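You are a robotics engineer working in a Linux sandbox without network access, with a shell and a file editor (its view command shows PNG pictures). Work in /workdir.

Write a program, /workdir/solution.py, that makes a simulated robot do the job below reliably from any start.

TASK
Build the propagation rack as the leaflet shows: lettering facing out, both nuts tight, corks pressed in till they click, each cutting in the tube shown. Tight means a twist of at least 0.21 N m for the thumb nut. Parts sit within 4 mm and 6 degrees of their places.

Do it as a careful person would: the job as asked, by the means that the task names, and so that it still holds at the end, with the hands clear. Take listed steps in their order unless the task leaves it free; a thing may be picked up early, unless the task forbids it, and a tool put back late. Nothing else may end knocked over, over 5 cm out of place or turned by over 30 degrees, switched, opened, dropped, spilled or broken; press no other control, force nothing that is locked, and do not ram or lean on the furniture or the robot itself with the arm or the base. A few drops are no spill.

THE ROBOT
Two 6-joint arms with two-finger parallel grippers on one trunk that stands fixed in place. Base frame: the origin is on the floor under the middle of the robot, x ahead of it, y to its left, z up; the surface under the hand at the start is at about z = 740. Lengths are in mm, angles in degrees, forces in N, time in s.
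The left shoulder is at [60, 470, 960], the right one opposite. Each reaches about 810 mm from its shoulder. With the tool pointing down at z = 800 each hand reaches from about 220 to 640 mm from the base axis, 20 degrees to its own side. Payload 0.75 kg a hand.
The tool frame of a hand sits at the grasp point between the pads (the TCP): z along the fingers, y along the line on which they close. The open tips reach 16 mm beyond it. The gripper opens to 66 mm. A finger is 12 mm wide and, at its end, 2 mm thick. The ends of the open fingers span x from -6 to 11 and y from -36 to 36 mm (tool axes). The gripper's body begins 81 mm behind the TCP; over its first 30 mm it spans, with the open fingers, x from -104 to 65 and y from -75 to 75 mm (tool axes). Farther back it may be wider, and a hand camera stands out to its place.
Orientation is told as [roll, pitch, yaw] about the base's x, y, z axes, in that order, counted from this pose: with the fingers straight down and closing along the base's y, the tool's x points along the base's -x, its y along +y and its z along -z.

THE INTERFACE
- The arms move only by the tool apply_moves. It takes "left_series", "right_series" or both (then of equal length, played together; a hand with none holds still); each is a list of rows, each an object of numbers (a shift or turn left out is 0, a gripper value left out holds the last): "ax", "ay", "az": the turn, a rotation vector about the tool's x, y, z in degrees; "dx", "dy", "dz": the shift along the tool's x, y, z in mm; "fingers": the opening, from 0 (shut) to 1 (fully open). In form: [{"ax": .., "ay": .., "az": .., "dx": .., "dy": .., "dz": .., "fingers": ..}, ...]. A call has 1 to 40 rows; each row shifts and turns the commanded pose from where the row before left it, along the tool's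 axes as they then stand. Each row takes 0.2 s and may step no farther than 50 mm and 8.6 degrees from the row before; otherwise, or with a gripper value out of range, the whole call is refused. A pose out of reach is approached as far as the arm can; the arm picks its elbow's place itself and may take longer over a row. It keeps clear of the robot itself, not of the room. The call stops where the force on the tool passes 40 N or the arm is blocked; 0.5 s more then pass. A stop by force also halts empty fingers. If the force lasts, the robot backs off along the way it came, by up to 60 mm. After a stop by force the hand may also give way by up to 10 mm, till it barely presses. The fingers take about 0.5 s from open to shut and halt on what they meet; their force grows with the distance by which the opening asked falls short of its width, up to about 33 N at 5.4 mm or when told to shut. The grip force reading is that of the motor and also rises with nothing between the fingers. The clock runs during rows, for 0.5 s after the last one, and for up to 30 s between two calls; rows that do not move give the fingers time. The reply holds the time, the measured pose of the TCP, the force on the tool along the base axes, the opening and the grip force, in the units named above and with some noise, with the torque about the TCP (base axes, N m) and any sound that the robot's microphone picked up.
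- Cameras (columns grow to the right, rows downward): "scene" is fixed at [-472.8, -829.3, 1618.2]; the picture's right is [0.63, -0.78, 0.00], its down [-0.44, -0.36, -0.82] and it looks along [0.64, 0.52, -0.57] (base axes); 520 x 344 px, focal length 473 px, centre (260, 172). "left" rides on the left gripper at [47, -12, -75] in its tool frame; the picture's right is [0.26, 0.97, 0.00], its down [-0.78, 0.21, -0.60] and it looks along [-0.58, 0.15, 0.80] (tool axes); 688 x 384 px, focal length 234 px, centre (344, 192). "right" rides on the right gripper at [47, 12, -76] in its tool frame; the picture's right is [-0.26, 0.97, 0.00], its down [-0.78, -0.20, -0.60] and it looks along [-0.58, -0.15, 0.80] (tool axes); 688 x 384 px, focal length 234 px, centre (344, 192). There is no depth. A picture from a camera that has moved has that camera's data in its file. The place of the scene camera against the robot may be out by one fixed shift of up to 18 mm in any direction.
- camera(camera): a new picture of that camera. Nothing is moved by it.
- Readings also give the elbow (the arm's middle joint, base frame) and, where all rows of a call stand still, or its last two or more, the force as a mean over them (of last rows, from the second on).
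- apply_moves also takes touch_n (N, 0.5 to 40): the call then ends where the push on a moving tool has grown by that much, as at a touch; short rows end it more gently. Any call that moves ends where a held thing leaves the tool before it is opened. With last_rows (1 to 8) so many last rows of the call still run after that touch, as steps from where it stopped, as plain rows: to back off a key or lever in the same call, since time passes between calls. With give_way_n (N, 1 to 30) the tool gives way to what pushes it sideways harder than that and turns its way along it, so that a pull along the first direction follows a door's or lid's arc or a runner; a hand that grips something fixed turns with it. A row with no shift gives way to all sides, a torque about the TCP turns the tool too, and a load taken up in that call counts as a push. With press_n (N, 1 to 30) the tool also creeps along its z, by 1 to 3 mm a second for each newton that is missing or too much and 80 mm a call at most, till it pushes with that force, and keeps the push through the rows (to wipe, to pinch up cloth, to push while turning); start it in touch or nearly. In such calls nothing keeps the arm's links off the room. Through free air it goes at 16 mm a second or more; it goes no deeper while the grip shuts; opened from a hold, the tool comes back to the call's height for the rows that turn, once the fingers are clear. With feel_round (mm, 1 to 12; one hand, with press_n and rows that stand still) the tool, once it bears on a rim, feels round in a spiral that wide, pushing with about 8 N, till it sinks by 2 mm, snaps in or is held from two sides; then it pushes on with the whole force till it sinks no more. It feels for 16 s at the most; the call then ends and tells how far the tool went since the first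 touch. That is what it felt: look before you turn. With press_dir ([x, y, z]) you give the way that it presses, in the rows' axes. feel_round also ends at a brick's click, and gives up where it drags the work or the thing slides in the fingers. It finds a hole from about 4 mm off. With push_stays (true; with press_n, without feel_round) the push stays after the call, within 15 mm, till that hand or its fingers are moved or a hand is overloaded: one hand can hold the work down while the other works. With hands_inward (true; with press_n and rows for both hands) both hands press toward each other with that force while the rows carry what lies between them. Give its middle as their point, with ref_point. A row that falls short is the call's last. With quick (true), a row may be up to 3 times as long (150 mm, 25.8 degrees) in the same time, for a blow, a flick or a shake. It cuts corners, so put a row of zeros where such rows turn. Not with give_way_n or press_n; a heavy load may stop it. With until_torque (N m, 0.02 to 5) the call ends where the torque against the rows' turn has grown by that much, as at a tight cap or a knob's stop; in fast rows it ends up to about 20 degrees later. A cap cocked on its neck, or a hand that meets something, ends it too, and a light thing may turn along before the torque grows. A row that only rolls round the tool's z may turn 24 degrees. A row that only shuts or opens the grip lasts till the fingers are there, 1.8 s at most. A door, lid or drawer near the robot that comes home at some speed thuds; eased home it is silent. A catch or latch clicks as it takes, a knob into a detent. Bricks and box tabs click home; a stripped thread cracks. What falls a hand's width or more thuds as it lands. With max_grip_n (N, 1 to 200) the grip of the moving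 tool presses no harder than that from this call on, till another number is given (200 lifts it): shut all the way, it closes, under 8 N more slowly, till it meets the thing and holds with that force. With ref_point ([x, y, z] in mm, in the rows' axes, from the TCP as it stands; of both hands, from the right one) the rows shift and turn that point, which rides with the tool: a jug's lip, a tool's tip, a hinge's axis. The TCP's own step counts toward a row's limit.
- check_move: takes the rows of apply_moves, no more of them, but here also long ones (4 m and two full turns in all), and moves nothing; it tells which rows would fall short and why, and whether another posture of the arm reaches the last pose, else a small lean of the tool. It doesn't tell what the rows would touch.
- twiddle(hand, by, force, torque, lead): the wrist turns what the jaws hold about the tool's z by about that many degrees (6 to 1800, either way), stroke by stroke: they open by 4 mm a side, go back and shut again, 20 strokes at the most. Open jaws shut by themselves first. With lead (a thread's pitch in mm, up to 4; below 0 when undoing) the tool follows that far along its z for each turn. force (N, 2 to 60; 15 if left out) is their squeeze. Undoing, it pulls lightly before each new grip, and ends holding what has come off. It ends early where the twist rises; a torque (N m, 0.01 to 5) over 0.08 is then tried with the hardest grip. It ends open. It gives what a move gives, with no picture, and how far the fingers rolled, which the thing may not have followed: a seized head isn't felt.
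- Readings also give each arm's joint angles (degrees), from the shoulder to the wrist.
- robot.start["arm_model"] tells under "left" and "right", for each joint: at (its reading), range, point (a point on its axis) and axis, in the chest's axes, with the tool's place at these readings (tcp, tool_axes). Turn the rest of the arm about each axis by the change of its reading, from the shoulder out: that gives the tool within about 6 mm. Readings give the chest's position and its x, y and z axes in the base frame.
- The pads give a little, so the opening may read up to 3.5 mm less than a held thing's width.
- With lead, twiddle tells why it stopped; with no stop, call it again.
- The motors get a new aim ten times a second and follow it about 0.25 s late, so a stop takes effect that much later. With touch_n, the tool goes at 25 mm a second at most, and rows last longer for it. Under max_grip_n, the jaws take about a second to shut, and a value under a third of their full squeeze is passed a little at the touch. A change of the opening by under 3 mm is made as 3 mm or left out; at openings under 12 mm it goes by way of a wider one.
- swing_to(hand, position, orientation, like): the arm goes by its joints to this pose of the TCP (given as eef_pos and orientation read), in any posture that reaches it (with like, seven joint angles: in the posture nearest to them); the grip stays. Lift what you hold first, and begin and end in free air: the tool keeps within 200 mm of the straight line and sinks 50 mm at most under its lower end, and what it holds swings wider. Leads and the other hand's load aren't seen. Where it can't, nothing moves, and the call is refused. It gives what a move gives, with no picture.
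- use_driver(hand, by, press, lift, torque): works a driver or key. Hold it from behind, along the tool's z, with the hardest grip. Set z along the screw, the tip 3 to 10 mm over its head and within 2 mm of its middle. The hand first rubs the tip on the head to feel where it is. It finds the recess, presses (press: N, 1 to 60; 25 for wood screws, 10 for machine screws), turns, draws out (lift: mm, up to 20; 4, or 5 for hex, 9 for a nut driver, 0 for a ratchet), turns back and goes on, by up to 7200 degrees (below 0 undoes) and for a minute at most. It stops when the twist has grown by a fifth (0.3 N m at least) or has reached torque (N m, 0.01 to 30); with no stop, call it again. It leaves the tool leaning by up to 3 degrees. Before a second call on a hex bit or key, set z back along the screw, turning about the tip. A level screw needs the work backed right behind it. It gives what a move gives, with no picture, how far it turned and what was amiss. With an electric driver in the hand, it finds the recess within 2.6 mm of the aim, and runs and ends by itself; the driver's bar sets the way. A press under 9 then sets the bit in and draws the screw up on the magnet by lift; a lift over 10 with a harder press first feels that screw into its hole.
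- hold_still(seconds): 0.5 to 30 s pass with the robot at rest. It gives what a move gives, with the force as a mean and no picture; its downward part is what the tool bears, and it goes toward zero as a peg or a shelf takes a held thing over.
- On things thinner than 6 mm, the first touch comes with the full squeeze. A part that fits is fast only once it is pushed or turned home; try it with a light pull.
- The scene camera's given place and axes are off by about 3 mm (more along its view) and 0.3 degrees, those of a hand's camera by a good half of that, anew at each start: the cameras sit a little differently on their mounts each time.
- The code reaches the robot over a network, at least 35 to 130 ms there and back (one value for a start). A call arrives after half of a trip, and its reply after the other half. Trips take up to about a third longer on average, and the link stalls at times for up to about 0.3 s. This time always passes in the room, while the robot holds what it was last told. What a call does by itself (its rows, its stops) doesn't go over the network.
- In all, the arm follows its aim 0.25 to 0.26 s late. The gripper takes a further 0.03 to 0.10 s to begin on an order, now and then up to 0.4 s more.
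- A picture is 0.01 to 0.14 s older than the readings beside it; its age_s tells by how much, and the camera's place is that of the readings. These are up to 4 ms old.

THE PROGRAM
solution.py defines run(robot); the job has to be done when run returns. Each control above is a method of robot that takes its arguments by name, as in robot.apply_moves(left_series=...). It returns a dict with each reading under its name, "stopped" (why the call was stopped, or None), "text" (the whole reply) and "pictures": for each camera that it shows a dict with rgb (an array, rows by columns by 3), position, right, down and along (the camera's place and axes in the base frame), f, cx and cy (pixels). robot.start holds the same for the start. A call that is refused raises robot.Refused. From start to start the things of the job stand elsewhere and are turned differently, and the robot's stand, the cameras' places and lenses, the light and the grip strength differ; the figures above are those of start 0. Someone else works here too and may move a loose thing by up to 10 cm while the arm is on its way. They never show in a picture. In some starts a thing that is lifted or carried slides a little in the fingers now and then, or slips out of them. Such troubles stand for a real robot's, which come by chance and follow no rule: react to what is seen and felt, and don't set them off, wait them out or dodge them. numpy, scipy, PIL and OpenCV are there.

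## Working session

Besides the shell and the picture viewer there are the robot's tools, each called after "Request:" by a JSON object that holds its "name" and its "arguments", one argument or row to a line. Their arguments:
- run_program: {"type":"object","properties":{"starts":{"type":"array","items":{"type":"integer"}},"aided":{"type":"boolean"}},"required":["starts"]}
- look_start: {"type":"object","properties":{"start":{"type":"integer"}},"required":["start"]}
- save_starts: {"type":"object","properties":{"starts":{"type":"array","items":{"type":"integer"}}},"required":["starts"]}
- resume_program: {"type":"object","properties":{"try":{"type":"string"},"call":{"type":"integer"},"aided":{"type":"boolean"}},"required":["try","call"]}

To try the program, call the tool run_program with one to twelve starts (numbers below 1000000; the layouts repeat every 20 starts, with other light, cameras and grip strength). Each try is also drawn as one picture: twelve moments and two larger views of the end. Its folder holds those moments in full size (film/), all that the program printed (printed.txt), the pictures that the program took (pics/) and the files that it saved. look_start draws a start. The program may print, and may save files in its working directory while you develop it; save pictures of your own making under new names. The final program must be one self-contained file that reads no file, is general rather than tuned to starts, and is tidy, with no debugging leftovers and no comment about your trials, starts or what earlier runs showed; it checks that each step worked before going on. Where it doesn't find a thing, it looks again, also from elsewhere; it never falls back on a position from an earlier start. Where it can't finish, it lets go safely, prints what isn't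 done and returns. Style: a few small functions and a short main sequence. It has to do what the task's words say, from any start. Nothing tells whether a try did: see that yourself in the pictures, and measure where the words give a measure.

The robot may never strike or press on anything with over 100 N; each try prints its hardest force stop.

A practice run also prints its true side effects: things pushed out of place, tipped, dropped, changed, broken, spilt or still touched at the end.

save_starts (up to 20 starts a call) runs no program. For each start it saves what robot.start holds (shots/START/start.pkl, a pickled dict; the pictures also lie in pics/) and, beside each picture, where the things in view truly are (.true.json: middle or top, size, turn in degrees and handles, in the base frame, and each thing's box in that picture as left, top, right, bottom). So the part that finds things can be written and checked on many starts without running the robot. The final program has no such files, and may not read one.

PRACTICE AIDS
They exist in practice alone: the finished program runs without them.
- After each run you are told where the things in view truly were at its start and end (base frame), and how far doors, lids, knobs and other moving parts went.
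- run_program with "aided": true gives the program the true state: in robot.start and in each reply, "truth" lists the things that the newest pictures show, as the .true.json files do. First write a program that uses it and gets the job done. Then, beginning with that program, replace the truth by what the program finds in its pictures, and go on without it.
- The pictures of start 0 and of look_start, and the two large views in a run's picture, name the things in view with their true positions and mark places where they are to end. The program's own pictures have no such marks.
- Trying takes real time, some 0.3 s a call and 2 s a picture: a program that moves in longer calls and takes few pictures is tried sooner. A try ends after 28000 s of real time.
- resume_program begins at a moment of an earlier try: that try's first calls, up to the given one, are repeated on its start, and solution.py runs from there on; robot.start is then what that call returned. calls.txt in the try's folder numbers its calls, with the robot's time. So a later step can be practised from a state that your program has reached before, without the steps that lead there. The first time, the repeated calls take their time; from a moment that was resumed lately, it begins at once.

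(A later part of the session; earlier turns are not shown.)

```bash
cd /workdir; cat src/50_find.py src/55_survey.py src/56_all.py
```

```text
# ---------------------------------------------------------------- finding the things

TABLE_AREA = np.array([[150.0, -760.0], [790.0, 640.0]])
LIES_FLAT = {BASE: (0, 26.5), RAIL: (12, 12), PARTS_TRAY: (8.7, 8.7), PLANT_TRAY: (8.3, 8.3)}  # top face: z, height
ENOUGH = {BASE: .36, RAIL: .42, PARTS_TRAY: .23, PLANT_TRAY: .23, PLATE: .35, UPRIGHT: .38, NUT: .38, STOPPER: .38,
          TUBE: .25, CUTTING: .36}    # the least match of a thing that is where it is expected
CLEARLY = 0.25     # so much more leaves no doubt


def votes(shots, tone, points):
    """For each point of a grid, the share of the pictures that show this tone there."""
    flat = np.ascontiguousarray(points, np.float32).reshape(-1, points.shape[-2], 3)
    tally = np.zeros(flat.shape[:2] + (2,), np.float32)
    for shot in shots:
        lens = np.array([[shot.f, 0, shot.centre[0] + .5], [0, shot.f, shot.centre[1] + .5], [0, 0, 1]])
        u, v, depth = cv2.split(cv2.transform(flat, lens @ inv(shot.pose)[:3]))
        depth = np.maximum(depth, 1)
        tally += cv2.remap(shot.layers(tone), u / depth, v / depth, cv2.INTER_LINEAR) * np.minimum(250 / depth, 1)[..., None] ** 2
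    return (tally[..., 0] / (tally[..., 1] + 50)).reshape(points.shape[:-1])


def probes(shape):
    """Points of a shape that should show its tone, and points around it that should not."""
    if shape is BASE:
        rims = shape.edges[~shape.edges[:, 3].any(1)][::2]
        inward = unit(np.cross(Z, rims[:, 1]))
        return rims[:, 0] + 3 * inward, rims[:, 0] - 7 * inward
    points = RANDOM.uniform(shape.skin.min(0) - 11, shape.skin.max(0) + 11, (9000, 3))
    if shape in LIES_FLAT:
        points[:, 2] = LIES_FLAT[shape][0] - 2
    depth = distances(shape.solids[:1 if shape is CUTTING else 2], points).min(1)
    return points[(depth < -1) & (depth > -12)][:70], points[(depth > 5) & (depth < 11)][:80]


def guess(shape, volume, origin):
    """The pose that best puts the shape where the votes are."""
    core, shell = probes(shape)
    flat, centre = shape in LIES_FLAT, core.mean(0)
    smooth = ndimage.gaussian_filter(volume, 0.6)

    def scores(poses):
        cells = ((put(poses, np.vstack([core, shell])) - origin) / 3).round().astype(int)
        found = smooth[tuple(np.moveaxis(cells.clip(0, np.array(smooth.shape) - 1), -1, 0))] * (flat | (cells[..., 2] >= 0))
        return found[..., :len(core)].mean(-1) - found[..., len(core):].mean(-1)

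    def shaken(poses, reach, angle):
        turns = RANDOM.normal(0, angle, poses.shape[:-2] + (3,)) * [not flat, not flat, 1]
        change = np.tile(np.eye(4), poses.shape[:-2] + (1, 1))
        change[..., :3, :3] = Rotation.from_rotvec(turns.reshape(-1, 3), degrees=True).as_matrix().reshape(turns.shape + (3,))
        change[..., :3, 3] = RANDOM.normal(0, reach, turns.shape) * [1, 1, not flat]
        return poses @ shift(*centre) @ change @ shift(*-centre)

    count, patches = 12000, ndimage.label(volume >= 0.45 * volume.max())[0]
    chance = 1 / (np.bincount(patches.ravel())[patches[patches > 0]] + np.ptp(core, axis=0).max() * 8)
    spots = RANDOM.choice(np.argwhere(patches) * 3 + origin, count, p=chance / chance.sum())
    poses = spin(2, RANDOM.uniform(0, 360, count))
    if not flat:
        lean = np.where(RANDOM.random(count) < 0.8, RANDOM.normal(90, 15, count), RANDOM.uniform(0, 180, count))
        poses = poses @ spin(0, lean) @ spin(2, RANDOM.uniform(0, 360, count))
    poses[:, :3, 3] = spots - np.einsum("nij,nj->ni", poses[:, :3, :3], RANDOM.choice(core, count))
    poses = poses[np.argsort(-np.concatenate([scores(some) for some in np.split(poses, 12)]))[:50]]
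    for reach in (8, 6, 4, 3, 2, 1.5, 1, 1, .6):
        tries = shaken(np.repeat(poses[:, None], 30, 1), reach, np.degrees(reach / np.ptp(core, axis=0).max() * 1.5))
        tries[:, 0] = poses
        poses = tries[np.arange(len(poses)), scores(tries).argmax(1)]
    if flat:
        poses[:, 2, 3] = TABLE + LIES_FLAT[shape][1] - LIES_FLAT[shape][0]
    return poses[scores(poses).argmax()]


def squared(pose, shape):
    """The pose, tipped about the shape's middle till its most upright axis is plumb."""
    up, middle = pose[2, :3], shape.skin.mean(0)
    axis = np.eye(3)[abs(up).argmax()] * np.sign(up[abs(up).argmax()])
    turn = unit(np.cross(axis, up)) * np.degrees(np.arccos(min(axis @ up, 1)))
    return pose @ nudge(np.r_[middle, turn]) @ shift(*-middle)


def height_over_ground(world, shape, poses):
    return gaps(carried(poses, shape.balls()), [thing for thing in world.but() if thing.shape in LIES_FLAT])


def dropped(world, shape, pose):
    """The pose, raised or lowered a little till the shape rests on what is under it."""
    poses = np.array([shift(z=z) @ pose for z in range(-12, 13)])
    free = height_over_ground(world, shape, poses) > -0.5
    return poses[free.argmax()] if free.any() else pose


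def leafy(poses, shots):
    """How well the pictures show the ends of the stem, the leaf and its stalk, for each pose of a cutting."""
    leaf = np.max([votes(shots, tone, put(poses, LEAF)).mean(1) for tone in (GREEN, PINK, PURPLE)], 0)
    ends = votes(shots, STEM, put(poses, np.outer([5, 9, 160, 164, -2, -6, 171, 175], Z))) @ np.repeat([1, -1], 4) / 4
    sunk = TABLE - put(poses, CUTTING.skin)[..., 2].min(1)
    return votes(shots, STEM, put(poses, STALK)).mean(1) + leaf + ends - ramp(sunk, 4, 20)


def variants(world, thing, pose, shots):
    """The poses that look much like this one from afar."""
    def flipped(z):
        return pose @ shift(z=z) @ spin(0, 180) @ shift(z=-z)

    shape = thing.shape
    if shape in (PARTS_TRAY, PLANT_TRAY):
        return list(pose @ spin(2, np.arange(0, 360, 90)))
    if shape is BASE:
        return [pose @ shift(x, 12) @ spin(2, angle) @ shift(y=-12) for x in (0, -60, 60) for angle in (0, 180)]
    if shape in (NUT, STOPPER):
        middle = shape.skin.mean(0)
        axes = [Z, -Z, Z + pose[:3, 2] * np.sign(pose[2, 2])] + list(ring(1, 0.45)) + list(ring(1, 0))
        return [dropped(world, shape, frame(put(pose, middle), axis) @ shift(*-middle)) for axis in axes]
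    if shape is CUTTING:
        pose = best_fit(world, thing, [pose], shots).pose
        poses = np.vstack([way @ shift(z=z) @ spin(2, np.arange(0, 360, 6)) for way in (pose, flipped(85)) for z in range(-60, 61, 3)])
        return [poses[leafy(poses, shots).argmax()]]
    if shape is UPRIGHT:
        return [way @ shift(z=z) for way in (pose, flipped(24), squared(pose, shape), squared(flipped(24), shape)) for z in (0, -6, 6)]
    return [pose, squared(pose, shape)]


def clear_views(shots, points, count):
    """The pictures that show the most of these points from nearest."""
    def worth(shot):
        pixels = shot.pixels(points)
        inside = shot.inside(pixels)
        cells = pixels[inside].astype(int) // 8
        return ((1 - shot.covered[cells[:, 1], cells[:, 0]]) / norm(points[inside] - shot.eye, axis=1)).sum()
    return sorted(shots, key=worth, reverse=True)[:count]


def play_of(shape, pose, loose):
    """The pivot and the spread for a shape that lies or stands near this pose."""
    plumb = shape in (NUT, STOPPER) and abs(pose[2, 2]) > 0.999
    lean = 0.3 if plumb else np.degrees(3.7 / np.ptp(shape.skin, axis=0).max()) * loose
    spread = ([2.5 * loose, 2.5 * loose, 1.5, .3, .3, 1.2 * loose] if shape in LIES_FLAT
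              else [2 * loose] * 3 + [lean, lean, 3 * loose * (shape in (PLATE, UPRIGHT, CUTTING))])
    return pose @ shift(z=shape.skin[:, 2].mean()), spread


def best_fit(world, thing, poses, shots):
    """Fits the thing from each of these poses, till one leaves no doubt, and refines the best."""
    def fitted(pose, loose):
        pivot, spread = play_of(thing.shape, pose, loose)
        fit = Fit(thing.shape, pose, clear_views(shots, put(pose, thing.shape.skin[::3]), 7), spread, world.but(thing), pivot)
        if thing.shape in (NUT, STOPPER):       # one that is taken the wrong way up fits best where it is sunk into the ground
            fit.match -= 0.25 * ramp(height_over_ground(world, thing.shape, fit.pose), -2, -4)
        return fit

    fits = []
    for pose in poses:
        fits.append(fitted(pose, 1.3))
        if thing.shape in (NUT, STOPPER) and fits[-1].match > 0.7:
            break
    best = fitted(max(fits, key=lambda fit: fit.match + 0.08 * (tilt(fit.pose) < 2)).pose, 0.6)
    sunk = TABLE - put(best.pose, thing.shape.skin[:100])[:, 2].min()
    best.pose = shift(z=max(sunk, 0) * (thing.shape not in LIES_FLAT)) @ best.pose
    rests = gaps(carried(best.pose, thing.shape.balls()), world.but(thing, *world.of(LEAFLET))) < 9
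    best.margin = best.match * ramp(best.seen, 10, 60) * rests - ENOUGH[thing.shape]
    note("fit", thing.name, put(best.pose, thing.shape.skin.mean(0)), tilt(best.pose), best.match, best.seen, np.array([f.match for f in fits]))
    return best


def search(world, things, shots, area, top):
    """Looks for these things, all of one shape, in an area of the table and up to some height above it."""
    shape = things[0].shape
    heights = [TABLE + LIES_FLAT[shape][1]] if shape in LIES_FLAT else np.arange(TABLE + 1, TABLE + top, 3)
    axes = [np.float32(axis) for axis in (*[np.arange(*ends, 3) for ends in area.T], heights)]
    grid = np.stack(np.meshgrid(*axes, indexing="ij"), -1)
    tone = SHADE if shape is BASE else shape.tones[0]
    volume = np.stack([votes(shots, tone, layer) for layer in np.moveaxis(grid, 2, 0)], -1)

    def rub_out(other, pose):
        margin = 8 if other in (LEAFLET, RAIL) else 3 if shape.tones[0] in other.tones else -1
        ends = put(pose, other.skin)[:, :2]
        strong = (volume > 0.1) & ((grid[:, :, :1, :2] > ends.min(0) - 15) & (grid[:, :, :1, :2] < ends.max(0) + 15)).all(-1)
        clear = distances(placed(other.solids, pose), grid[strong]).min(1) > margin
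        if other is shape and shape not in LIES_FLAT:
            clear &= cdist(grid[strong][:, :2], put(pose, shape.skin)[::2, :2]).min(1) > 9
        volume[strong] *= clear

    for other in world.but():
        if not other.arm:
            rub_out(other.shape, other.pose)
    fits = []
    while len(fits) < len(things) + 3 and sum(fit.margin > CLEARLY for fit in fits) < len(things) and volume.max() > 0.2:
        pose = guess(shape, volume, grid[0, 0, 0])
        fit = best_fit(world, things[0], variants(world, things[0], pose, shots), shots)
        if shape not in LIES_FLAT:
            rub_out(shape, fit.pose if fit.margin > 0 else pose)
        fits.append(fit)
    for fit in sorted(fits, key=lambda fit: -fit.margin):
        free = [thing for thing in things if thing.pose is None]
        if free and fit.margin > 0 and not overlaps(world, shape, fit.pose):
            free[0].pose, free[0].margin = fit.pose, fit.margin


def overlaps(world, shape, pose):
    """Whether another thing of this shape is known to be there."""
    middle = put(pose, shape.skin[::3]).mean(0)
    return any(other.shape is shape and norm(other.points().mean(0) - middle) < 20 for other in world.but())
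# ---------------------------------------------------------------- the first look round

ROUND_TRIP = [(300, 330, 985, 0, 0, 0), (400, 400, 985, -90, 10, 0), (420, 330, 1000, 0, 22, -15), (400, 220, 985, -80, 15, 10),
              (500, 280, 1020, -160, 5, 0), (440, 100, 1020, -170, 0, -15), (380, 60, 1000, -80, 25, 0),
              (330, -20, 985, -30, 12, 15), (420, 80, 1000, -10, 25, 0), (310, 130, 985, 0, 8, -12), (380, 60, 985, 75, 12, 0),
              (400, 200, 985, 70, 8, 15)]     # x, y, z, yaw, lean and roll of the left hand; the right one mirrors them


def look_round(world):
    """Takes pictures from all round the table, with one arm after the other."""
    shots = []
    for arm in world.arms:
        arm.settle(arm.q)
    for arm, side in zip(world.arms, (1, -1)):
        park(world, arm.other)
        for x, y, z, yaw, lean, roll in ROUND_TRIP:
            arm.travel(arm.solve(pointing((x, side * y, z), side * yaw, lean, side * roll), 4))
            shots.append(Shot(arm))
        balance_white(arm, shots)
    park(world, world.arms[1])
    return shots


def leaflet_pose(features):
    """The leaflet leans back by 30 degrees and holds most of the features above the table."""
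    features = features[(features[:, 2] > TABLE + 30) & (norm(features[:, :2], axis=1) < 1000)]
    poses = spin(2, np.arange(-135, -45, 0.5)) @ spin(0, 60)
    depths = np.sort(features @ poses[:, :3, 2].T, 0).T
    counts = np.array([np.searchsorted(row, row + 5) - np.arange(len(row)) for row in depths])
    best, first = np.unravel_index(counts.argmax(), counts.shape)
    local = put(inv(poses[best]), features)
    local = local[abs(local[:, 2] - depths[best, first] - 2.5) < 3]
    local = local[abs(local[:, 0] - np.median(local[:, 0])) < 300]
    pose = poses[best] @ shift(np.percentile(local[:, 0], [0.5, 99.5]).mean(), 0, np.median(local[:, 2]))
    return pose @ shift(y=(TABLE - pose[2, 3]) / pose[2, 1])


def level(world, shots):
    """The calibration leaves the height and the slope of the table open; the things that lie flat tell them."""
    flat = [thing for thing in world.but() if thing.shape in LIES_FLAT]
    feet = np.vstack([put(thing.pose, ring(25, LIES_FLAT[thing.shape][0] - LIES_FLAT[thing.shape][1], 4)) for thing in flat])
    middle = feet.mean(0)
    up = np.linalg.svd(feet - middle)[2][2]
    change = shift(*middle[:2], TABLE) @ inv(frame(middle, up * np.sign(up[2])))
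    for arm in world.arms:
        arm.errors[0] = step_between(arm.shoulder, change @ arm.shoulder @ nudge(arm.errors[0]))
    for thing in world.but(world.things[0]):
        thing.pose = change @ thing.pose
    for shot in shots:
        shot.locate()


# ---------------------------------------------------------------- finding everything

HOLDERS = {PARTS_TRAY: {PLATE: [shift(0, -80, 9)], UPRIGHT: [shift(x, 80, 24.5) for x in (-50, 50)],
                        STOPPER: [shift(x, -30, 19) for x in (-81, -27, 27, 81)]},
           PLANT_TRAY: {TUBE: [shift(x, -60, 9) for x in SLOTS], CUTTING: [shift(x, 18, 7.3) @ spin(0, -3) for x in SLOTS]}}
LEAVES = {"green cutting": GREEN, "pink cutting": PINK, "white cutting": WHITE, "purple cutting": PURPLE}    # from left to right


def missing(world, shape=None):
    return [thing for thing in world.things if thing.pose is None and shape in (None, thing.shape)]


def look_in_holders(world, shots):
    for tray in world.but():
        for shape, offsets in HOLDERS.get(tray.shape, {}).items():
            for pose in tray.pose @ np.array(offsets):
                if missing(world, shape) and not overlaps(world, shape, pose):
                    thing = missing(world, shape)[0]
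                    fit = best_fit(world, thing, [pose], shots)
                    if fit.margin > CLEARLY / 5:
                        thing.pose, thing.margin = fit.pose, fit.margin + CLEARLY


def tell_leaves_apart(world):
    """Deals the places of the loose cuttings out among them by the colours of their leaves."""
    cuttings = [thing for thing in world.but(*world.rack) if thing.shape is CUTTING and not thing.arm]
    suits = [[other.colours[cutting.name] for other in cuttings] for cutting in cuttings]
    note("leaves", np.array(suits))
    dealt = [(cuttings[i].pose, cuttings[i].colours, cuttings[i].margin) for i in linear_sum_assignment(suits, True)[1]]
    for cutting, found in zip(cuttings, dealt):
        cutting.pose, cutting.colours, cutting.margin = found


def read_plate(plate, shots):
    """Turns the plate's pose so that the lettering is in the upper half of its -y face, by the best view of a face."""
    band = corners(np.linspace(-30, 30, 40), [-2.5], (27, 29, 31))
    views = [(unit(put(pose, band[0]) - shot.eye) @ pose[:3, 1] / norm(put(pose, band[0]) - shot.eye), shot, pose)
             for pose in plate.pose @ spin(2, np.array([0, 180])) for shot in shots
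             if shot.inside(shot.pixels(put(pose, band)), 30).all() and not hidden(shot.blockers, shot.eye, put(pose, band)).any()]
    size, shot, pose = max(views, key=lambda view: view[0], default=(0, None, None))
    if size < 0.0007:
        return
    upper, middle, lower = [shot.colours(put(pose, band - [0, 0, down])).mean() / shot.white for down in (0, 10.5, 16)]
    note("lettering", size, np.array([upper, middle, lower]))
    if upper > 0.33:
        plate.pose = pose
    elif min(middle, lower) > 0.3:
        plate.pose = pose @ shift(z=42) @ spin(1, 180)
    else:
        plate.pose = pose @ spin(2, 180)


def find_missing(world, shots, area=TABLE_AREA, top=70):
    """Looks in these pictures for all things whose places are not known; gives those that it found."""
    sought = missing(world)
    for shape in (RAIL, BASE, PARTS_TRAY, PLANT_TRAY, None, UPRIGHT, NUT, STOPPER, CUTTING, PLATE, TUBE):
        if shape is None:
            look_in_holders(world, shots)
        elif missing(world, shape):
            search(world, missing(world, shape), shots, area, top)
    return identify(world, [thing for thing in sought if thing.pose is not None], shots)


def identify(world, found, shots):
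    """Reads the lettering and the leaves' colours of the things just found; the base takes the rack along."""
    for thing in found:
        if thing.shape is BASE:
            for part in world.rack[1:]:
                part.pose = thing.pose @ inv(thing.last) @ part.pose
            thing.last = thing.pose
        if thing.shape is PLATE:
            read_plate(thing, shots)
        if thing.shape is CUTTING:
            thing.colours = {name: votes(shots, tone, put(thing.pose, LEAF)[None]).mean() for name, tone in LEAVES.items()}
    if any(thing.shape is CUTTING and thing not in world.rack for thing in found) and not missing(world, CUTTING):
        tell_leaves_apart(world)
    return found


def look_at(world, place, count, distance):
    """Pictures of a place from above and from several sides, by the arms that hold nothing."""
    shots = []
    for arm in sorted(world.arms, key=lambda arm: norm(arm.shoulder[:2, 3] - place[:2])):
        if not arm.held and len(shots) < count:
            if not arm.other.held:
                park(world, arm.other)
            for _ in range(count - len(shots)):
                shots += view(world, arm, place + ring(30, 0), [shot.eye for shot in shots], None, distance, 50)
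    return shots


def look_closer(world, thing):
    """Finds a thing anew from near where it was last seen; its place is unknown if it does not show clearly."""
    place, thing.last = thing.points().mean(0), thing.pose
    shots = look_at(world, place, 4, 215)
    thing.pose = None
    fit = best_fit(world, thing, variants(world, thing, thing.last, shots) if thing.shape is CUTTING else [thing.last], shots)
    if fit.margin < CLEARLY * 0.8 and shots:
        reach = 130 + np.ptp(thing.shape.skin, axis=0).max() / 2
        for found in find_missing(world, shots, place[:2] + [[-reach], [reach]], 130):
            if found.margin < CLEARLY / 3:
                found.pose = None
    if thing.pose is None and fit.margin > 0 and not overlaps(world, thing.shape, fit.pose):
        thing.pose, thing.margin = fit.pose, fit.margin
        identify(world, [thing], shots)
    snap("closer_" + thing.name, shots, world.but(), place, 110)


def find_all(world, found):
    """Makes sure of the things just found from afar, and looks all over the table for those still missing."""
    for rounds_left in (2, 1, 0):
        doubtful = [thing.pose for thing in found if thing.margin < CLEARLY * 0.6 or thing.shape is CUTTING and tilt(thing.pose) > 20]
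        for pose in doubtful:
            look_closer(world, next(thing for thing in world.things if thing.pose is pose))
        if not missing(world):
            return
        if rounds_left:
            found = find_missing(world, [shot for y, x in itertools.product(range(450, -601, -210), (280, 520))
                                         for shot in look_at(world, np.array([x, y, TABLE]), 2, 290)], top=110)
    raise Hopeless("the %s is nowhere to be seen" % missing(world)[0].name)
```

```bash
cd /workdir; cat src/60_plan.py src/70_handle.py
```

```text
# ---------------------------------------------------------------- choosing grips

BACK_OFF, LIFT, SLACK = 50, 50, 14     # before a grip and after it; how much wider than the thing the fingers open


class Grips:
    """The ways to hold a shape: the tool's pose in its frame, the width between the pads, and a cost."""

    def __init__(self, shape, turns, force):
        self.shape, self.turns, self.force = shape, spin(2, np.array(turns)), force
        self.poses, self.widths, self.costs = np.zeros((0, 4, 4)), np.zeros(0), np.zeros(0)

    def add(self, at, width, cost, depths, leans=range(-90, 91, 15), sides=(0, 180), lean_cost=0.5):
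        """Grips on the point `at`: the pads close along y of that frame, the fingers lean from its -z."""
        for side, lean, depth in itertools.product(sides, leans, depths):
            pose = at @ spin(2, side) @ spin(1, 180 - lean) @ shift(-2, 0, -depth)
            spheres = carried(pose, np.vstack([hand_balls(width + 4), hand_balls(width + SLACK)]))
            if (distances(self.shape.solids, spheres[:, :3]).min(1) > spheres[:, 3] - 0.5).all():
                self.poses, self.widths = np.concatenate([self.poses, [pose]]), np.r_[self.widths, width]
                self.costs = np.r_[self.costs, cost + lean_cost * (lean / 45) ** 2 + 0.12 * (depth - depths[0])]
        return self


ROUND, ALL_ROUND = range(0, 360, 15), range(-180, 180, 15)
GRIPS = {grips.shape: grips for grips in (
    Grips(PLATE, [0], 200).add(shift(0, 0, 32), 5, 0, [7]).add(shift(-27, 0, 31), 5, .5, [7]).add(shift(27, 0, 31), 5, .5, [7])
    .add(shift(-25, 0, 21) @ spin(0, 90), 42, 2, [11, 14], ALL_ROUND, lean_cost=0)
    .add(shift(25, 0, 21) @ spin(0, 90), 42, 2, [11, 14], ALL_ROUND, lean_cost=0),
    Grips(UPRIGHT, [0, 180], 200).add(shift(z=48), 44, 0, [6, 11], range(-120, 121, 15), [0])
    .add(shift(z=48), 16, .2, [6], sides=[90]).add(shift(z=14), 44, 1, [6, 11], ALL_ROUND, [0], 0)
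    .add(shift(z=12), 16, 1, [6], ALL_ROUND, [90], 0),
    Grips(RAIL, [0, 180], 200).add(shift(z=7), 44, 0, [11, 12.5, 14], range(-60, 61, 10), [0], 1),
    Grips(NUT, ROUND, 200).add(shift(z=11.5), 30, 0, [9, 11, 13], range(-90, 91, 10), [0], 2)
    .add(shift(z=3.5), 15, 2, [13.5], range(105, 256, 15), [0], 0),
    Grips(STOPPER, ROUND, 20).add(shift(z=6), 30, 0, [9, 12], sides=[0], lean_cost=1)
    .add(shift(z=-5), 19, 2, [13], range(105, 256, 15), [0], 0),
    Grips(TUBE, ROUND, 20).add(shift(z=101), 25, 0, [9], sides=[0]).add(shift(z=55), 25, 1, [5], range(-120, 121, 15), [0], 0),
    Grips(CUTTING, [0], 8).add(shift(z=156), 6.4, 0, [8, 12, 14.5], range(-105, 106, 15), range(0, 360, 10), 0.3)
    .add(shift(z=105), 6.4, 1, [8, 12, 14.5], range(-135, 136, 15), ROUND, 0)
    .add(shift(z=105), 6.4, 1, [14.5], [0], range(0, 360, 4), 0))}


def rate(arm, tools, widths, lift, things):
    """What it costs to come to these tool poses with open fingers, to shut them and to rise again."""
    ways = np.array([tools, shift(z=5) @ tools, tools @ shift(z=-18), tools @ shift(z=-BACK_OFF),
                     shift(z=lift / 2) @ tools, shift(z=lift) @ tools])
    q = arm.solve(ways)
    cost = strain(q).max(0) + (tilt(tools @ spin(0, 180)) / 90) ** 2 * 0.5
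    for width in np.unique(widths):
        some = np.isfinite(cost) & (widths == width)
        for way, (least, weight) in enumerate([(-1, 1), (1, 4), (2, 3), (7, 2), (2, 2), (6, 2)]):
            if some.any():
                gap = gaps(arm.body(q[way, some], min(width + SLACK * (way > 0), OPENING), load=False), things)
                cost[some] += weight * (1 / np.maximum(gap, 1) if way else ramp(gap, 1, -1))
                cost[some] += np.where(gap > least - 1, 8 * np.maximum(least - gap, 0), np.inf)
                some &= np.isfinite(cost)
    return cost


def rate_grips(world, arm, thing, pose, lift):
    """For each grip on a thing at this pose: its cost, and the pose turned as suits that grip best."""
    grips = GRIPS[thing.shape]
    poses = pose @ grips.turns
    tools = (poses[:, None] @ grips.poses).reshape(-1, 4, 4)
    cost = rate(arm, tools, np.tile(grips.widths, len(poses)), lift, world.but(thing)).reshape(len(poses), -1)
    return cost.min(0), poses[cost.argmin(0)]


RESTS = {NUT: [shift(z=0)], STOPPER: [shift(z=10.3)], RAIL: [shift()],
         UPRIGHT: [shift(z=8) @ spin(1, 90) @ shift(z=-30), shift(z=15)]}     # how a thing may be put down on the table


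def front_of(world):
    """Nearer to the robot than this, a thing that slips may fall off the table."""
    return max(world.rack[0].pose[0, 3] - 190, 240)


def stopovers(shape, in_air, count, front):
    """Random poses that both arms may reach, in the air or on the table."""
    poses = spin(2, RANDOM.uniform(0, 360, count))
    if not in_air:
        poses = poses @ RANDOM.choice(RESTS[shape], count) @ RANDOM.choice(GRIPS[shape].turns, count)
        poses[:, :3, 3] += RANDOM.uniform([front, -220, TABLE], [520, 220, TABLE], (count, 3))
        return poses
    if shape is not TUBE:
        poses = poses @ spin(0, np.degrees(np.arccos(RANDOM.uniform(-1, 1, count)))) @ spin(2, RANDOM.uniform(0, 360, count))
    poses[:, :3, 3] = RANDOM.uniform([front + 20, -90, 860], [front + 180, 90, 1000], (count, 3))
    return poses @ shift(*-shape.skin.mean(0))


class Hold:
    """A way for an arm to hold a thing."""

    def __init__(self, arm, tool, width, cost):
        self.arm, self.tool, self.width, self.cost = arm, tool, width, cost      # the tool's pose in the thing's frame


def holds_at(world, thing, pose, lift):
    """The best Hold for each arm and grip, or None, on a thing at this pose."""
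    grips, holds = GRIPS[thing.shape], []
    for arm in world.arms:
        costs, poses = rate_grips(world, arm, thing, pose, lift)
        holds += [Hold(arm, inv(pose) @ turned @ tool, width, cost + own / 2) if np.isfinite(cost) else None
                  for cost, turned, tool, width, own in zip(costs, poses, grips.poses, grips.widths, grips.costs)]
    return holds


def drawn(holds, count, turns):
    """Random picks of these holds, the cheaper ones more often, each turned at random about the thing's axis."""
    chance = np.exp(-np.array([hold.cost for hold in holds]) / 2)
    return [Hold(hold.arm, turn @ hold.tool, hold.width, hold.cost)
            for hold, turn in zip(RANDOM.choice(holds, count, p=chance / chance.sum()), RANDOM.choice(turns, count))]


def crowding(bodies):
    """What it costs that two hands come so near in a handover; each body is given at its grip and drawn back."""
    gap = min(ball_gaps(bodies[0], bodies[1][0]).min(), ball_gaps(bodies[1], bodies[0][0]).min())
    return 25 / gap if gap > 9 else np.inf


def relay(world, thing, firsts, seconds, in_air):
    """The best stopover where the thing can change from one of the first holds to one of the second:
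    its cost, the first hold, the thing's pose there and the second hold."""
    things, back = world.but(thing), np.array([shift(z=-z) for z in (0, 20, BACK_OFF)])
    pairs = list(zip(drawn(firsts, 700, [shift()]), drawn(seconds, 700, GRIPS[thing.shape].turns)))
    costs = np.array([first.cost + second.cost for first, second in pairs])
    if in_air:
        costs += [crowding([carried(hold.tool @ back, hand_balls(hold.width + SLACK)) for hold in pair]) for pair in pairs]
    best, count = (np.inf, None, None, None), 25000
    if np.isinf(costs).all():
        return best
    picks, poses = RANDOM.choice(np.flatnonzero(np.isfinite(costs)), count), stopovers(thing.shape, in_air, count, front_of(world))
    costs = costs[picks] + 2 * ramp(poses[:, 0, 3] - front_of(world), 90, 0)
    tools = poses @ np.array([[hold.tool for hold in side] for side in zip(*pairs)])[:, picks]
    widths = np.array([[hold.width for hold in side] for side in zip(*pairs)])[:, picks]
    rough = costs + sum(strain(hold.arm.solve(tool)) for hold, tool in zip(pairs[0], tools))
    rough[put(tools, HAND_BALLS[:, :3])[..., 2].min((0, 2)) < TABLE + 22] = np.inf
    top = np.argsort(rough)[:min(500, np.isfinite(rough).sum())]
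    if not len(top):
        return best
    room = [gaps(carried(shift(z=up) @ poses[top], thing.shape.balls()), things) for up in (10, 40)]
    cost = costs[top] + np.where((room[0] > (29 if in_air else 9)) & (room[1] > 20), 0, np.inf)
    for hold, tool, width in zip(pairs[0], tools, widths):
        cost += rate(hold.arm, tool[top], width[top], 0 if in_air else LIFT, things)
    for i, total in sorted(zip(top, cost), key=lambda way: way[1])[:60]:
        if total < best[0] and (not in_air or np.isfinite(crowding([
                hold.arm.body(hold.arm.solve(poses[i] @ hold.tool @ back), hold.width + SLACK, load=False) for hold in pairs[picks[i]]]))):
            best = total, pairs[picks[i]][0], poses[i], pairs[picks[i]][1]
    return best


def best_relay(world, thing, firsts, seconds):
    ways = [(np.inf, None, None, None)]
    for giver, taker, in_air in itertools.product(world.arms, world.arms, (False, True)):
        sides = [[hold for hold in holds if hold and hold.arm is arm] for arm, holds in ((giver, firsts), (taker, seconds))]
        if all(sides) and (giver is not taker if in_air else thing.shape in RESTS):
            ways.append(relay(world, thing, *sides, in_air))
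    return min(ways, key=lambda way: way[0])


def goal_for_hold(world, thing, goal, lift):
    """The goal, turned as suits the hand that holds the thing, and the cost of that."""
    poses = goal @ GRIPS[thing.shape].turns
    cost = rate(thing.arm, poses @ inv(thing.grip), np.full(len(poses), thing.width), lift, world.but(thing))
    return poses[cost.argmin()], cost.min()


def plan(world, thing, goal, lift):
    """How to get a thing to its goal: the first hold and, if it has to change, the stopover and second hold."""
    if thing.arm:
        firsts = [Hold(thing.arm, inv(thing.grip), thing.width, 0)]
        cost, first = goal_for_hold(world, thing, goal, lift)[1] / 4, firsts[0]
    if not thing.arm or cost > 6:
        lasts = holds_at(world, thing, goal, lift)
    if not thing.arm:
        firsts = holds_at(world, thing, thing.pose, LIFT)
        cost, first = min(((a.cost + b.cost, a) for a, b in zip(firsts, lasts) if a and b),
                          key=lambda way: way[0], default=(np.inf, None))
    other = best_relay(world, thing, firsts, lasts) if cost > 6 else (np.inf,)
    if min(cost, other[0]) == np.inf and any(lasts):
        grips = GRIPS[thing.shape]
        other = best_relay(world, thing, firsts, [Hold(arm, *grip) for arm in world.arms if any(hold and hold.arm is arm.other for hold in lasts)
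                                                  for grip in zip(grips.poses, grips.widths, grips.costs)])
        note("  two relays")
    note("  plan", thing.name, cost, other[0])
    if min(cost, other[0]) == np.inf:
        raise Trouble("no grip brings the %s to its place" % thing.name)
    return (first, None, None) if cost < other[0] + 1 else other[1:]


# ---------------------------------------------------------------- taking and putting

class Lost(Trouble):
    """A thing is not where it was thought to be."""

    def __init__(self, thing):
        super().__init__("the %s is not where it was" % thing.name)
        self.thing = thing


def confirm(world, thing, shots):
    """Corrects a thing's pose from new pictures, of which the last one has to show it."""
    expected, tries = thing.pose, []
    plumb = [(squared(expected, thing.shape), 0.8)] if thing.shape in (NUT, STOPPER) and 2 < tilt(expected) < 20 else []
    for thing.pose, loose in plumb + [(expected, 0.8), (expected, 2.0)]:
        match = fit_together(world, shots[-1].arm, [([thing], *play_of(thing.shape, thing.pose, loose))], shots)[0]
        tries.append((min(match, evidence(world, thing, shots[-1:]) + 0.1), thing.pose))
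        if tries[-1][0] > CLEARLY:
            break
    match, thing.pose = max(tries, key=lambda found: found[0])
    if match < 0:
        snap("lost_" + thing.name, shots, world.but(), thing.points().mean(0), 70)
        thing.pose = expected
        raise Lost(thing)


def holding(arm, width):
    return max(width - 5, 1.2) < arm.width < width + 3


def check_hold(thing):
    if not holding(thing.arm, thing.width):
        raise Lost(thing)


def take(world, thing, hold):
    """Takes a thing from where it rests, or from the other hand."""
    arm, giver = hold.arm, thing.arm
    if not giver:
        park(world, arm.other)
    ready = thing.pose @ hold.tool @ shift(z=-BACK_OFF)
    shots = view(world, arm, thing.points(), [(ready @ arm.mount)[:3, 3]])
    arm.open_to(min(hold.width + SLACK, OPENING))
    go(world, arm, ready)
    shots.append(Shot(arm))
    confirm(world, thing, shots)
    tool = thing.pose @ hold.tool
    note("take", thing.name, arm.side, "lean", tilt(tool @ spin(0, 180)), "width", hold.width)
    snap("take_" + thing.name, shots, world.but(), put(tool, [0, 0, 10]), 45)
    Approach(arm, tool, tool[:3, 2]).through(32, 20, 10, 4, 0)
    arm.shut(GRIPS[thing.shape].force)
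    miss = step_between(tool, arm.tool())
    note("  shut", miss, arm.width)
    if not holding(arm, hold.width):
        back_off(arm, hold.width)
        raise Lost(thing)
    if giver:
        let_go(thing)
    thing.arm, thing.width, thing.grip, arm.held = arm, hold.width, shift(-miss[0], 0, -miss[2]) @ inv(hold.tool), thing
    if giver:
        park(world, giver)
    else:
        arm.glide(shift(z=LIFT) @ arm.tool(), 5)
    check_hold(thing)


def back_off(arm, width):
    arm.open_to(width + SLACK)
    arm.glide(arm.tool() @ shift(z=-BACK_OFF))


def let_go(thing, rest=None):
    arm, thing.rest = thing.arm, thing.pose if rest is None else rest
    thing.arm = arm.held = None
    back_off(arm, thing.width)


def see_in_hand(world, thing, shots, plays=()):
    """Measures how the thing sits between the fingers, along with these plays; gives their matches."""
    check_hold(thing)
    pads = thing.arm.tool() @ shift(2, 0, 8)
    plays = [*plays, ([thing], pads, [1.5, 1, 1.5, .7, 2, .7])]
    matches = fit_together(world, thing.arm, plays, shots)
    for pose in pads @ spin(1, np.array([0, 18, -18, 36, -36, 54, -54])) @ inv(pads) @ thing.pose:
        slid = Fit(thing.shape, pose, shots, [4, 1, 4, 1, 8, 1], world.but(thing), pads)
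        note("  slid?", slid.step, slid.match)
        if slid.match - ENOUGH[thing.shape] > max(matches[-1] + 0.05, 0):
            thing.pose = slid.pose
            matches = fit_together(world, thing.arm, plays, shots)
        if matches[-1] > (CLEARLY / 3 if thing.shape is CUTTING else -0.1):
            break
    return matches


def put_down(world, thing, pose):
    arm = thing.arm
    go(world, arm, shift(z=30) @ pose @ inv(thing.grip))
    see_in_hand(world, thing, [Shot(arm)])
    Approach(arm, pose @ inv(thing.grip), -Z).through(16, 8, 3, -2)
    note("  down", step_between(pose, thing.pose))
    let_go(thing)


def lay_aside(world, thing):
    """Puts a thing down on a free spot of the table, the same way up as it is held."""
    poses = spin(2, RANDOM.uniform(0, 360, 600)) @ shift(*-thing.points().mean(0)) @ thing.pose
    poses[:, :3, 3] += RANDOM.uniform([front_of(world), -450, 0], [600, 450, 0], (600, 3))
    poses[:, 2, 3] += TABLE + 1 - put(poses[0], thing.shape.skin)[:, 2].min()
    cost = rate(thing.arm, poses @ inv(thing.grip), np.full(600, thing.width), LIFT, world.but(thing))
    room = gaps(carried(poses + shift(z=12) - shift(), thing.shape.balls()), world.but(thing))
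    put_down(world, thing, poses[(cost + 99 * (room < 10)).argmin()])


def fetch(world, thing, goal, lift):
    """Gets the thing into a hand that can bring it to the goal."""
    for _ in range(4):
        first, stop, second = plan(world, thing, goal, lift)
        if not thing.arm:
            take(world, thing, first)
        if second is None:
            return
        if put(stop, thing.shape.skin)[:, 2].min() < TABLE + 5:
            put_down(world, thing, stop)
        else:
            go(world, thing.arm, stop @ first.tool)
            check_hold(thing)
            take(world, thing, second)
    raise Trouble("no grip brings the %s to its place" % thing.name)
```

```bash
cd /workdir; cat src/80_build.py src/85_nuts.py src/86_corks.py src/90_main.py
```

```text
# ---------------------------------------------------------------- putting the parts in their places

ABOVE = 20     # a part is lined up this far above its hole


class Seat:
    """The place of a part: its hosts, its offset on the first of them, and how far above that it enters holes."""

    def __init__(self, part, base, hosts, offset, entries):
        self.part, self.base, self.hosts, self.offset, self.entries = part, base, hosts, offset, entries
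        self.clicks = self.doubts = 0

    def goal(self):
        if self.part.shape is RAIL:
            a, b = [put(upright.pose, [0, 0, 60]) for upright in self.hosts]
            return frame((a + b) / 2, Z, b - a)
        return frame(put(self.hosts[0].pose, self.offset), Z, self.base.pose[:3, 0])

    def plays(self, rack, loose=1.0):
        """What may have moved since it was last seen: the rack as a whole, and a host on it."""
        rail = [part for part in rack if part.shape is RAIL]
        return [(rack, rack[0].pose, [1.5, 1.5, 1, .15, .15, .5])] + [
            ([host], host.pose, loose * np.array([.5, .5, .3, .4, .4, .5 * (host.shape is UPRIGHT) + .1]))
            for host in rail + self.hosts if host is not rack[0]]

    def miss(self):
        """How the part's pose differs from the goal."""
        steps = [step_between(goal, self.part.pose) for goal in self.goal() @ GRIPS[self.part.shape].turns]
        return min(steps, key=lambda step: abs(step[5]))

    def filled(self):
        """Whether the part is in its place; a nut moves down its stud, and a cutting leans in its tube."""
        shifts, turns = {NUT: ((6, 6, 10), (10, 10, 180)), CUTTING: ((18, 18, 8), (11, 11, 40)), TUBE: ((4, 4, 4), (5, 5, 180)),
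                         STOPPER: ((4, 4, 4), (8, 8, 180))}.get(self.part.shape, ((3.5, 3.5, 3.5), (5, 5, 5)))
        return self.part.pose is not None and (abs(self.miss()) < shifts + turns).all()


def see_on_rack(world, seat, arm, shots, fast=False):
    """Corrects the poses of the rack and of a part on it; a part that is fast to the rack need not show itself."""
    part, loose = seat.part, 0.3 if fast else 1
    own = ((part.pose @ shift(z=118), [.7, .7, 1, 2.5, 2.5, 3]) if part.shape is CUTTING
           else (part.pose, [.5 * loose, .5 * loose, .7, .5 * loose, .5 * loose, .5]))
    matches = fit_together(world, arm, seat.plays(world.rack, loose) + [([part], *own)], shots)
    note("  on rack", part.name, seat.miss())
    if (max(matches) if fast else matches[-1]) < 0 or not seat.filled():
        snap("amiss_" + part.name, shots, world.but(), part.points().mean(0), 60)
        raise Lost(part)


def line_up(world, seat):
    """Holds the part over its place and measures both with both cameras; gives the goal."""
    part, arm, height = seat.part, seat.part.arm, seat.entries[0] + ABOVE
    goal = goal_for_hold(world, part, seat.goal(), height)[0]
    turn, tip = inv(seat.goal()) @ goal, part.shape.skin[:, 2].min()
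    way = np.array([shift(z=up) @ goal @ inv(part.grip) for up in (height, height / 2, 0)])
    go(world, arm, way[0])
    shots, path = [Shot(arm)], np.vstack(arm.body(arm.reach(way), OPENING))
    for _ in range(2):
        for x in STUDS if part.shape is RAIL else (0, 0):
            points = put(goal, np.vstack([ring(10, tip + height + up, 6, x) for up in (-ABOVE, 5)]))
            shots += view(world, arm.other, points, [shot.eye for shot in shots], path)
        matches = see_in_hand(world, part, shots, seat.plays(world.rack))
        if evidence(world, part, shots[1:]) > (CLEARLY if part.shape is CUTTING else 0):
            break
    if max(matches[:-1]) < CLEARLY / 2 - 0.08 * seat.doubts:
        seat.doubts += 1
        raise Lost(world.rack[0])
    snap("up_" + part.name, shots, world.but(), points.mean(0), 40)
    return seat.goal() @ turn


def grope(way, depth, patience):
    """Goes down to this distance from the goal with a light touch, feeling about where the part catches."""
    lowest, stalls = way.left(), 0
    while lowest > depth and stalls < (patience if lowest > 2.5 else 2):
        way.step(lowest - 4 - stalls / 2, 0.5 if stalls else 0.25, True, 0.2 * stalls)
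        lowest, stalls = (way.left(), 0) if way.left() < lowest - 1.2 else (lowest, stalls + 1)
    note("  worked", way.left(), stalls)
    return way.left()


def has_entered(world, seat):
    """Whether the pictures show the tip of a long part in its hole: it may have swung aside in the fingers."""
    part = seat.part
    shots = [Shot(part.arm), Shot(part.arm.other)]
    matches = see_in_hand(world, part, shots, seat.plays(world.rack))
    snap("in_" + part.name, shots, world.but(), part.pose[:3, 3], 45)
    note("  entered", seat.miss(), matches[-1])
    return matches[-1] > -0.05 and norm(seat.miss()[:2]) < 8


def insert(world, seat, goal):
    """Lowers the part into its holes; tells whether it got down."""
    part = seat.part
    tip, breadth = put(part.grip, [0, 0, part.shape.skin[:, 2].min()]), max(np.ptp(part.shape.skin[:, 0]) / 2, 15)
    way = Approach(part.arm, goal @ inv(part.grip), -Z, tip, breadth)
    for entry in seat.entries:
        if not way.through(*np.arange(way.left() - 12, entry + 26, -12), *np.add(entry, [19, 13, 8, 5, 2.5])):
            return False
        if entry > 30 and not (grope(way, entry - 11, 14) < entry - 9 and has_entered(world, seat)):
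            return False
    return start_thread(world, way, part) if part.shape is NUT else grope(way, -1, 14) < min(entry - 4, 4.5)


def install(world, seat):
    """Fetches the part, puts it in its place and looks whether it stays there."""
    part, height = seat.part, seat.entries[0] + ABOVE
    fetch(world, part, seat.goal(), height)
    arm, seat.clicks = part.arm, world.clicks()
    goal = line_up(world, seat)
    if not insert(world, seat, goal):
        snap("stuck_" + part.name, [Shot(arm.other), Shot(arm)], world.but(), put(goal, [0, 0, seat.entries[0]]), 45)
        arm.glide(shift(z=height - (part.pose - goal)[2, 3]) @ arm.tool(), 5)
        raise Trouble("the %s does not go in" % part.name)
    world.rack.append(part)
    let_go(part, seat.goal() @ spin(2, heading(inv(seat.goal())[:3, :3] @ part.pose[:3, 0])))
    shots = [Shot(arm.other), Shot(arm)]
    see_on_rack(world, seat, arm, shots)
    snap("seated_" + part.name, shots, world.but(), put(part.pose, [0, 0, part.shape.skin[:, 2].min() + seat.entries[0]]), 45)
# ---------------------------------------------------------------- tightening a nut

PITCH, ARC_STEP, LEAST_BEND = 1.0, 4, 42     # a straighter elbow cannot hold its height well enough
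TIGHT = 0.24     # N m of twist on top of what a freely running nut takes


def arcs(world, arm, nut, tool):
    """The stretches of a clockwise way round the nut, begun at this tool pose, that the arm can follow."""
    axis = frame(nut.pose[:3, 3], Z)
    tools = axis @ spin(2, -np.arange(0, 720, ARC_STEP)) @ inv(axis) @ tool
    q = arm.solve(tools, -4) + 0 * arm.solve(shift(z=ABOVE) @ tools)
    good = (q[:, 2] > LEAST_BEND) & (abs(np.diff(q[:, 5], prepend=q[0, 5])) < 30)
    if good.any():
        good[good] = gaps(arm.body(q[good], 44, load=False), world.but(nut)) > 2
    return [tools[stretch] for stretch in ndimage.find_objects(ndimage.label(good)[0])]


def best_arc(world, arms, nut):
    """The arm and its longest stroke for which the hand leans least."""
    head, found = frame(put(nut.pose, [0, 0, 11.5]), Z), []
    for lean in (0, 12, -12, 20, -20, 28, -28, 36, -36):
        found += [(arm, tools) for arm in arms for tools in arcs(world, arm, nut, head @ spin(1, 180 - lean) @ shift(-1, 0, -11))]
        best = max(found, key=lambda way: len(way[1]) - 3 * np.nanmean(strain(way[0].solve(way[1]))), default=None)
        if best and len(best[1]) * ARC_STEP > 110 - abs(lean):
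            return best
    raise Trouble("there is no room to turn the nut")


def turn_along(way, tools, start, end):
    """Follows a part of the arc, bearing down so that the loose upright stays in its socket; gives the twist."""
    arm, down = way.arm, shift(z=-4 - tilt(tools[0] @ spin(0, 180)) / 4)
    stops = np.linspace(start, end, int(np.ceil((end - start) / 1.5)) + 1).round().astype(int)[1:]
    path = [way.aim_for(down @ tools[i], down @ tools[max(i - 5, 0)]) for i in stops]
    reply = arm.move(arm.rows_along(path) + [{}])
    twist = np.dot(reply[arm.side + "_torque"], arm.read_pose[:3, 2]) / arm.tool()[2, 2]
    note("    turn", end, twist, arm.width, arm.tool()[:3, 3] - tools[end][:3, 3])
    return twist


def start_thread(world, way, nut):
    """Sets the nut on the tip of its stud and gives it a first turn; tells whether it sits there."""
    if not -2.5 < grope(way, 0.3, 4) < 2.5:
        return False
    for tools in arcs(world, nut.arm, nut, way.goal)[:1]:
        if np.allclose(tools[0], way.goal):
            turn_along(way, tools, 0, min(len(tools) - 1, 40))
    return True


def stroke(way, tools, twists, free):
    """Turns the nut along the arc, the more gently the more it resists; tells whether it is tight."""
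    at = 0
    while at < len(tools) - 1 and way.arm.width > 27.3:
        rises = np.array(twists[-5:] or [0]) - np.median(twists[:12] or [0])
        if rises[-2:].mean() > TIGHT or rises.min() > TIGHT - 0.07:
            return True
        count = 20 if free else 1 if rises[-1] > 0.09 else 4
        start, at = at, min(at + count, len(tools) - 1)
        twists.append(turn_along(way, tools, start, at))
    return False


def tighten(world, seat):
    nut, twists = seat.part, []
    arm = best_arc(world, world.arms, nut)[0]
    park(world, arm.other)
    arm.open_to(30 + SLACK)
    for _ in range(50):
        tools, expected = best_arc(world, [arm], nut)[1], nut.pose[:3, 3]
        go(world, arm, shift(z=ABOVE) @ tools[0])
        see_on_rack(world, seat, arm, [Shot(arm)], True)
        tools, height = shift(*nut.pose[:3, 3] - expected) @ tools, put(inv(seat.hosts[0].pose), nut.pose[:3, 3])[2] - 72
        way = Approach(arm, tools[0], -Z, (0, 0, 11))
        way.through(12, 6, 2, 0)
        arm.shut(200)
        note("stroke", len(tools) * ARC_STEP, "lean", tilt(tools[0] @ spin(0, 180)), "height", height, arm.width)
        if not 26 < arm.width < 32:
            back_off(arm, 30)
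            raise Lost(nut)
        tight = stroke(way, tools, twists, height > 3.2 * PITCH)
        arm.open_to(30 + SLACK)
        arm.glide(shift(z=ABOVE) @ arm.tool())
        nut.pose = shift(z=-PITCH * len(tools) * ARC_STEP / 360 * (height > 0)) @ nut.pose
        if tight:
            return
    raise Trouble("the nut does not get tight")
# ---------------------------------------------------------------- pressing a cork home

TIPS_APART = 19


def press_home(world, seat):
    """Presses on the cork's head with both fingertips till it clicks."""
    cork = seat.part
    tips = np.array([spin(2, yaw) @ spin(1, 180 - lean) @ shift(-6 if lean else -2, 0, -17)
                     for yaw in ROUND for lean in (0, 10, 20, 30, 40)])
    tools = shift(*put(cork.pose, [0, 0, 12])) @ tips
    costs = [rate(arm, tools, np.full(len(tips), TIPS_APART - SLACK), ABOVE, world.but(cork)) + tilt(tips @ spin(0, 180)) / 15
             for arm in world.arms]
    side, best = np.unravel_index(np.argmin(costs), np.shape(costs))
    arm = world.arms[side]
    go(world, arm, shift(z=30) @ tools[best])
    arm.open_to(OPENING)
    see_on_rack(world, seat, arm, [Shot(arm)])
    arm.open_to(TIPS_APART)
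    tool = shift(*put(cork.pose, [0, 0, 12])) @ tips[best]
    way = Approach(arm, tool, -Z, (2, 0, 17))
    way.through(18, 11, 6, 3, 0)
    way.push(35, lambda: world.clicks() > seat.clicks)
    arm.glide(shift(z=30) @ tool)
    if world.clicks() == seat.clicks:
        raise Trouble("the cork does not click")
# ---------------------------------------------------------------- the job

PARTS = [("base", BASE, 1), ("parts tray", PARTS_TRAY, 1), ("plant tray", PLANT_TRAY, 1), ("name plate", PLATE, 1),
         ("upright", UPRIGHT, 2), ("rail", RAIL, 1), ("thumb nut", NUT, 2), ("tube", TUBE, 4), ("cork", STOPPER, 4),
         *[(name, CUTTING, 1) for name in LEAVES]]


def survey(world):
    """Calibrates the arms and finds every thing."""
    shots = look_round(world)
    world.add("leaflet", LEAFLET, leaflet_pose(calibrate(world.arms, shots)))
    for name, shape, count in PARTS:
        for _ in range(count):
            world.add(name, shape)
    world.rack = world.of(BASE)
    found = find_missing(world, shots)
    level(world, shots)
    find_all(world, found)
    note("FOUND", "".join("\n   %s %s %.0f %.2f" % (t.name, t.points().mean(0).round(), tilt(t.pose), t.margin) for t in world.things[2:]))


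def steps_of_leaflet(world):
    """All seats, in the leaflet's order.  Within a step, the arm that brings the parts begins at its far end."""
    base, plate, rail = world.of(BASE) + world.of(PLATE) + world.of(RAIL)
    way = -1 if base.pose[1, 0] > 0 else 1      # through the base's holes from the robot's left to its right
    uprights, nuts, tubes, corks = [sorted(world.of(shape), key=lambda part: -part.pose[1, 3]) for shape in (UPRIGHT, NUT, TUBE, STOPPER)]
    return ([Seat(plate, base, [base], (0, -36, -16), [16])]
            + [Seat(upright, base, [base], (x, 12, 0), [15]) for upright, x in zip(uprights, STUDS[::way])][::-1]
            + [Seat(rail, base, uprights, None, [22])]
            + [Seat(nut, base, [upright], (0, 0, 78), [4]) for nut, upright in zip(nuts, uprights)]
            + [Seat(tube, base, [base], (x, 12, -15), [87, 15]) for tube, x in zip(tubes, SOCKETS[::way])]
            + [Seat(cork, base, [tube], (0, 0, 111), [10.3]) for cork, tube in zip(corks, tubes)][::-1]
            + [Seat(cutting, base, [cork], (0, 0, -106), [118, 7]) for cutting, cork in zip(world.of(CUTTING)[::way], corks)])


def next_seat(world, to_do):
    """Within a step the order is free: a part that is hard to get at waits till the others have made room."""
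    step, costs = [seat for seat in to_do if seat.part.shape is to_do[0].part.shape], []
    for seat in step:
        costs.append(min([hold.cost for hold in holds_at(world, seat.part, seat.part.pose, LIFT) if hold], default=np.inf))
        if costs[-1] < 4:
            break
    return step[np.argmin(costs)]


def get_clear(world):
    """After trouble: notes what has fallen from a hand, and draws both hands back from whatever they are near."""
    fallen = []
    for arm in world.arms:
        thing = arm.held
        if thing and not holding(arm, thing.width):
            thing.rest, thing.arm, arm.held = shift(z=TABLE - thing.points()[:, 2].min()) @ thing.pose, None, None
            fallen.append(thing)
        if room_for(arm, arm.q, world.but(*fallen)) < (15 if arm.held else 4):
            if not arm.held:
                arm.open_to(arm.width + SLACK / 2)
            arm.glide((shift(z=30) @ arm.tool() if arm.held else arm.tool() @ shift(z=-30)), 4)
    return fallen


def recover(world, seat, trouble):
    """Finds again what was moved or dropped."""
    lost = get_clear(world)
    if isinstance(trouble, Lost) and not trouble.thing.arm:
        lost.append(trouble.thing)
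    for thing in set(lost):
        if thing.pose is not None:
            look_closer(world, thing)
    find_all(world, [])
    if seat.part in world.rack and not seat.filled():
        world.rack.remove(seat.part)


def build(world, seat):
    """Does one step, and tries again after trouble."""
    trouble = None
    for _ in range(12):
        try:
            if trouble:
                recover(world, seat, trouble)
            if seat.part not in world.rack:
                install(world, seat)
            if seat.part.shape is NUT:
                tighten(world, seat)
            if seat.part.shape is STOPPER and world.clicks() == seat.clicks:
                press_home(world, seat)
            return
        except (Trouble, world.robot.Refused) as error:
            trouble = error
            note("TROUBLE", seat.part.name, trouble)
    raise trouble


def clear_hands(world):
    """Lays down what a hand still holds and parks both arms."""
    get_clear(world)
    for arm in world.arms:
        if arm.held:
            lay_aside(world, arm.held)
    for arm in world.arms:
        park(world, arm)


def run(robot):
    world, to_do = World(robot), None
    try:
        survey(world)
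        to_do = steps_of_leaflet(world)
        while to_do:
            seat = next_seat(world, to_do)
            note("STEP", seat.part.name, keep(world, to_do))
            build(world, seat)
            to_do.remove(seat)
    except Exception as trouble:
        note(traceback.format_exc())
        print("Stopped, as %s. Not done: %s." % (trouble, ", ".join(seat.part.name for seat in to_do) if to_do else "all steps"))
    try:
        clear_hands(world)
    except Exception as trouble:
        note(traceback.format_exc())
        print("The hands are not clear: %s." % trouble)
```

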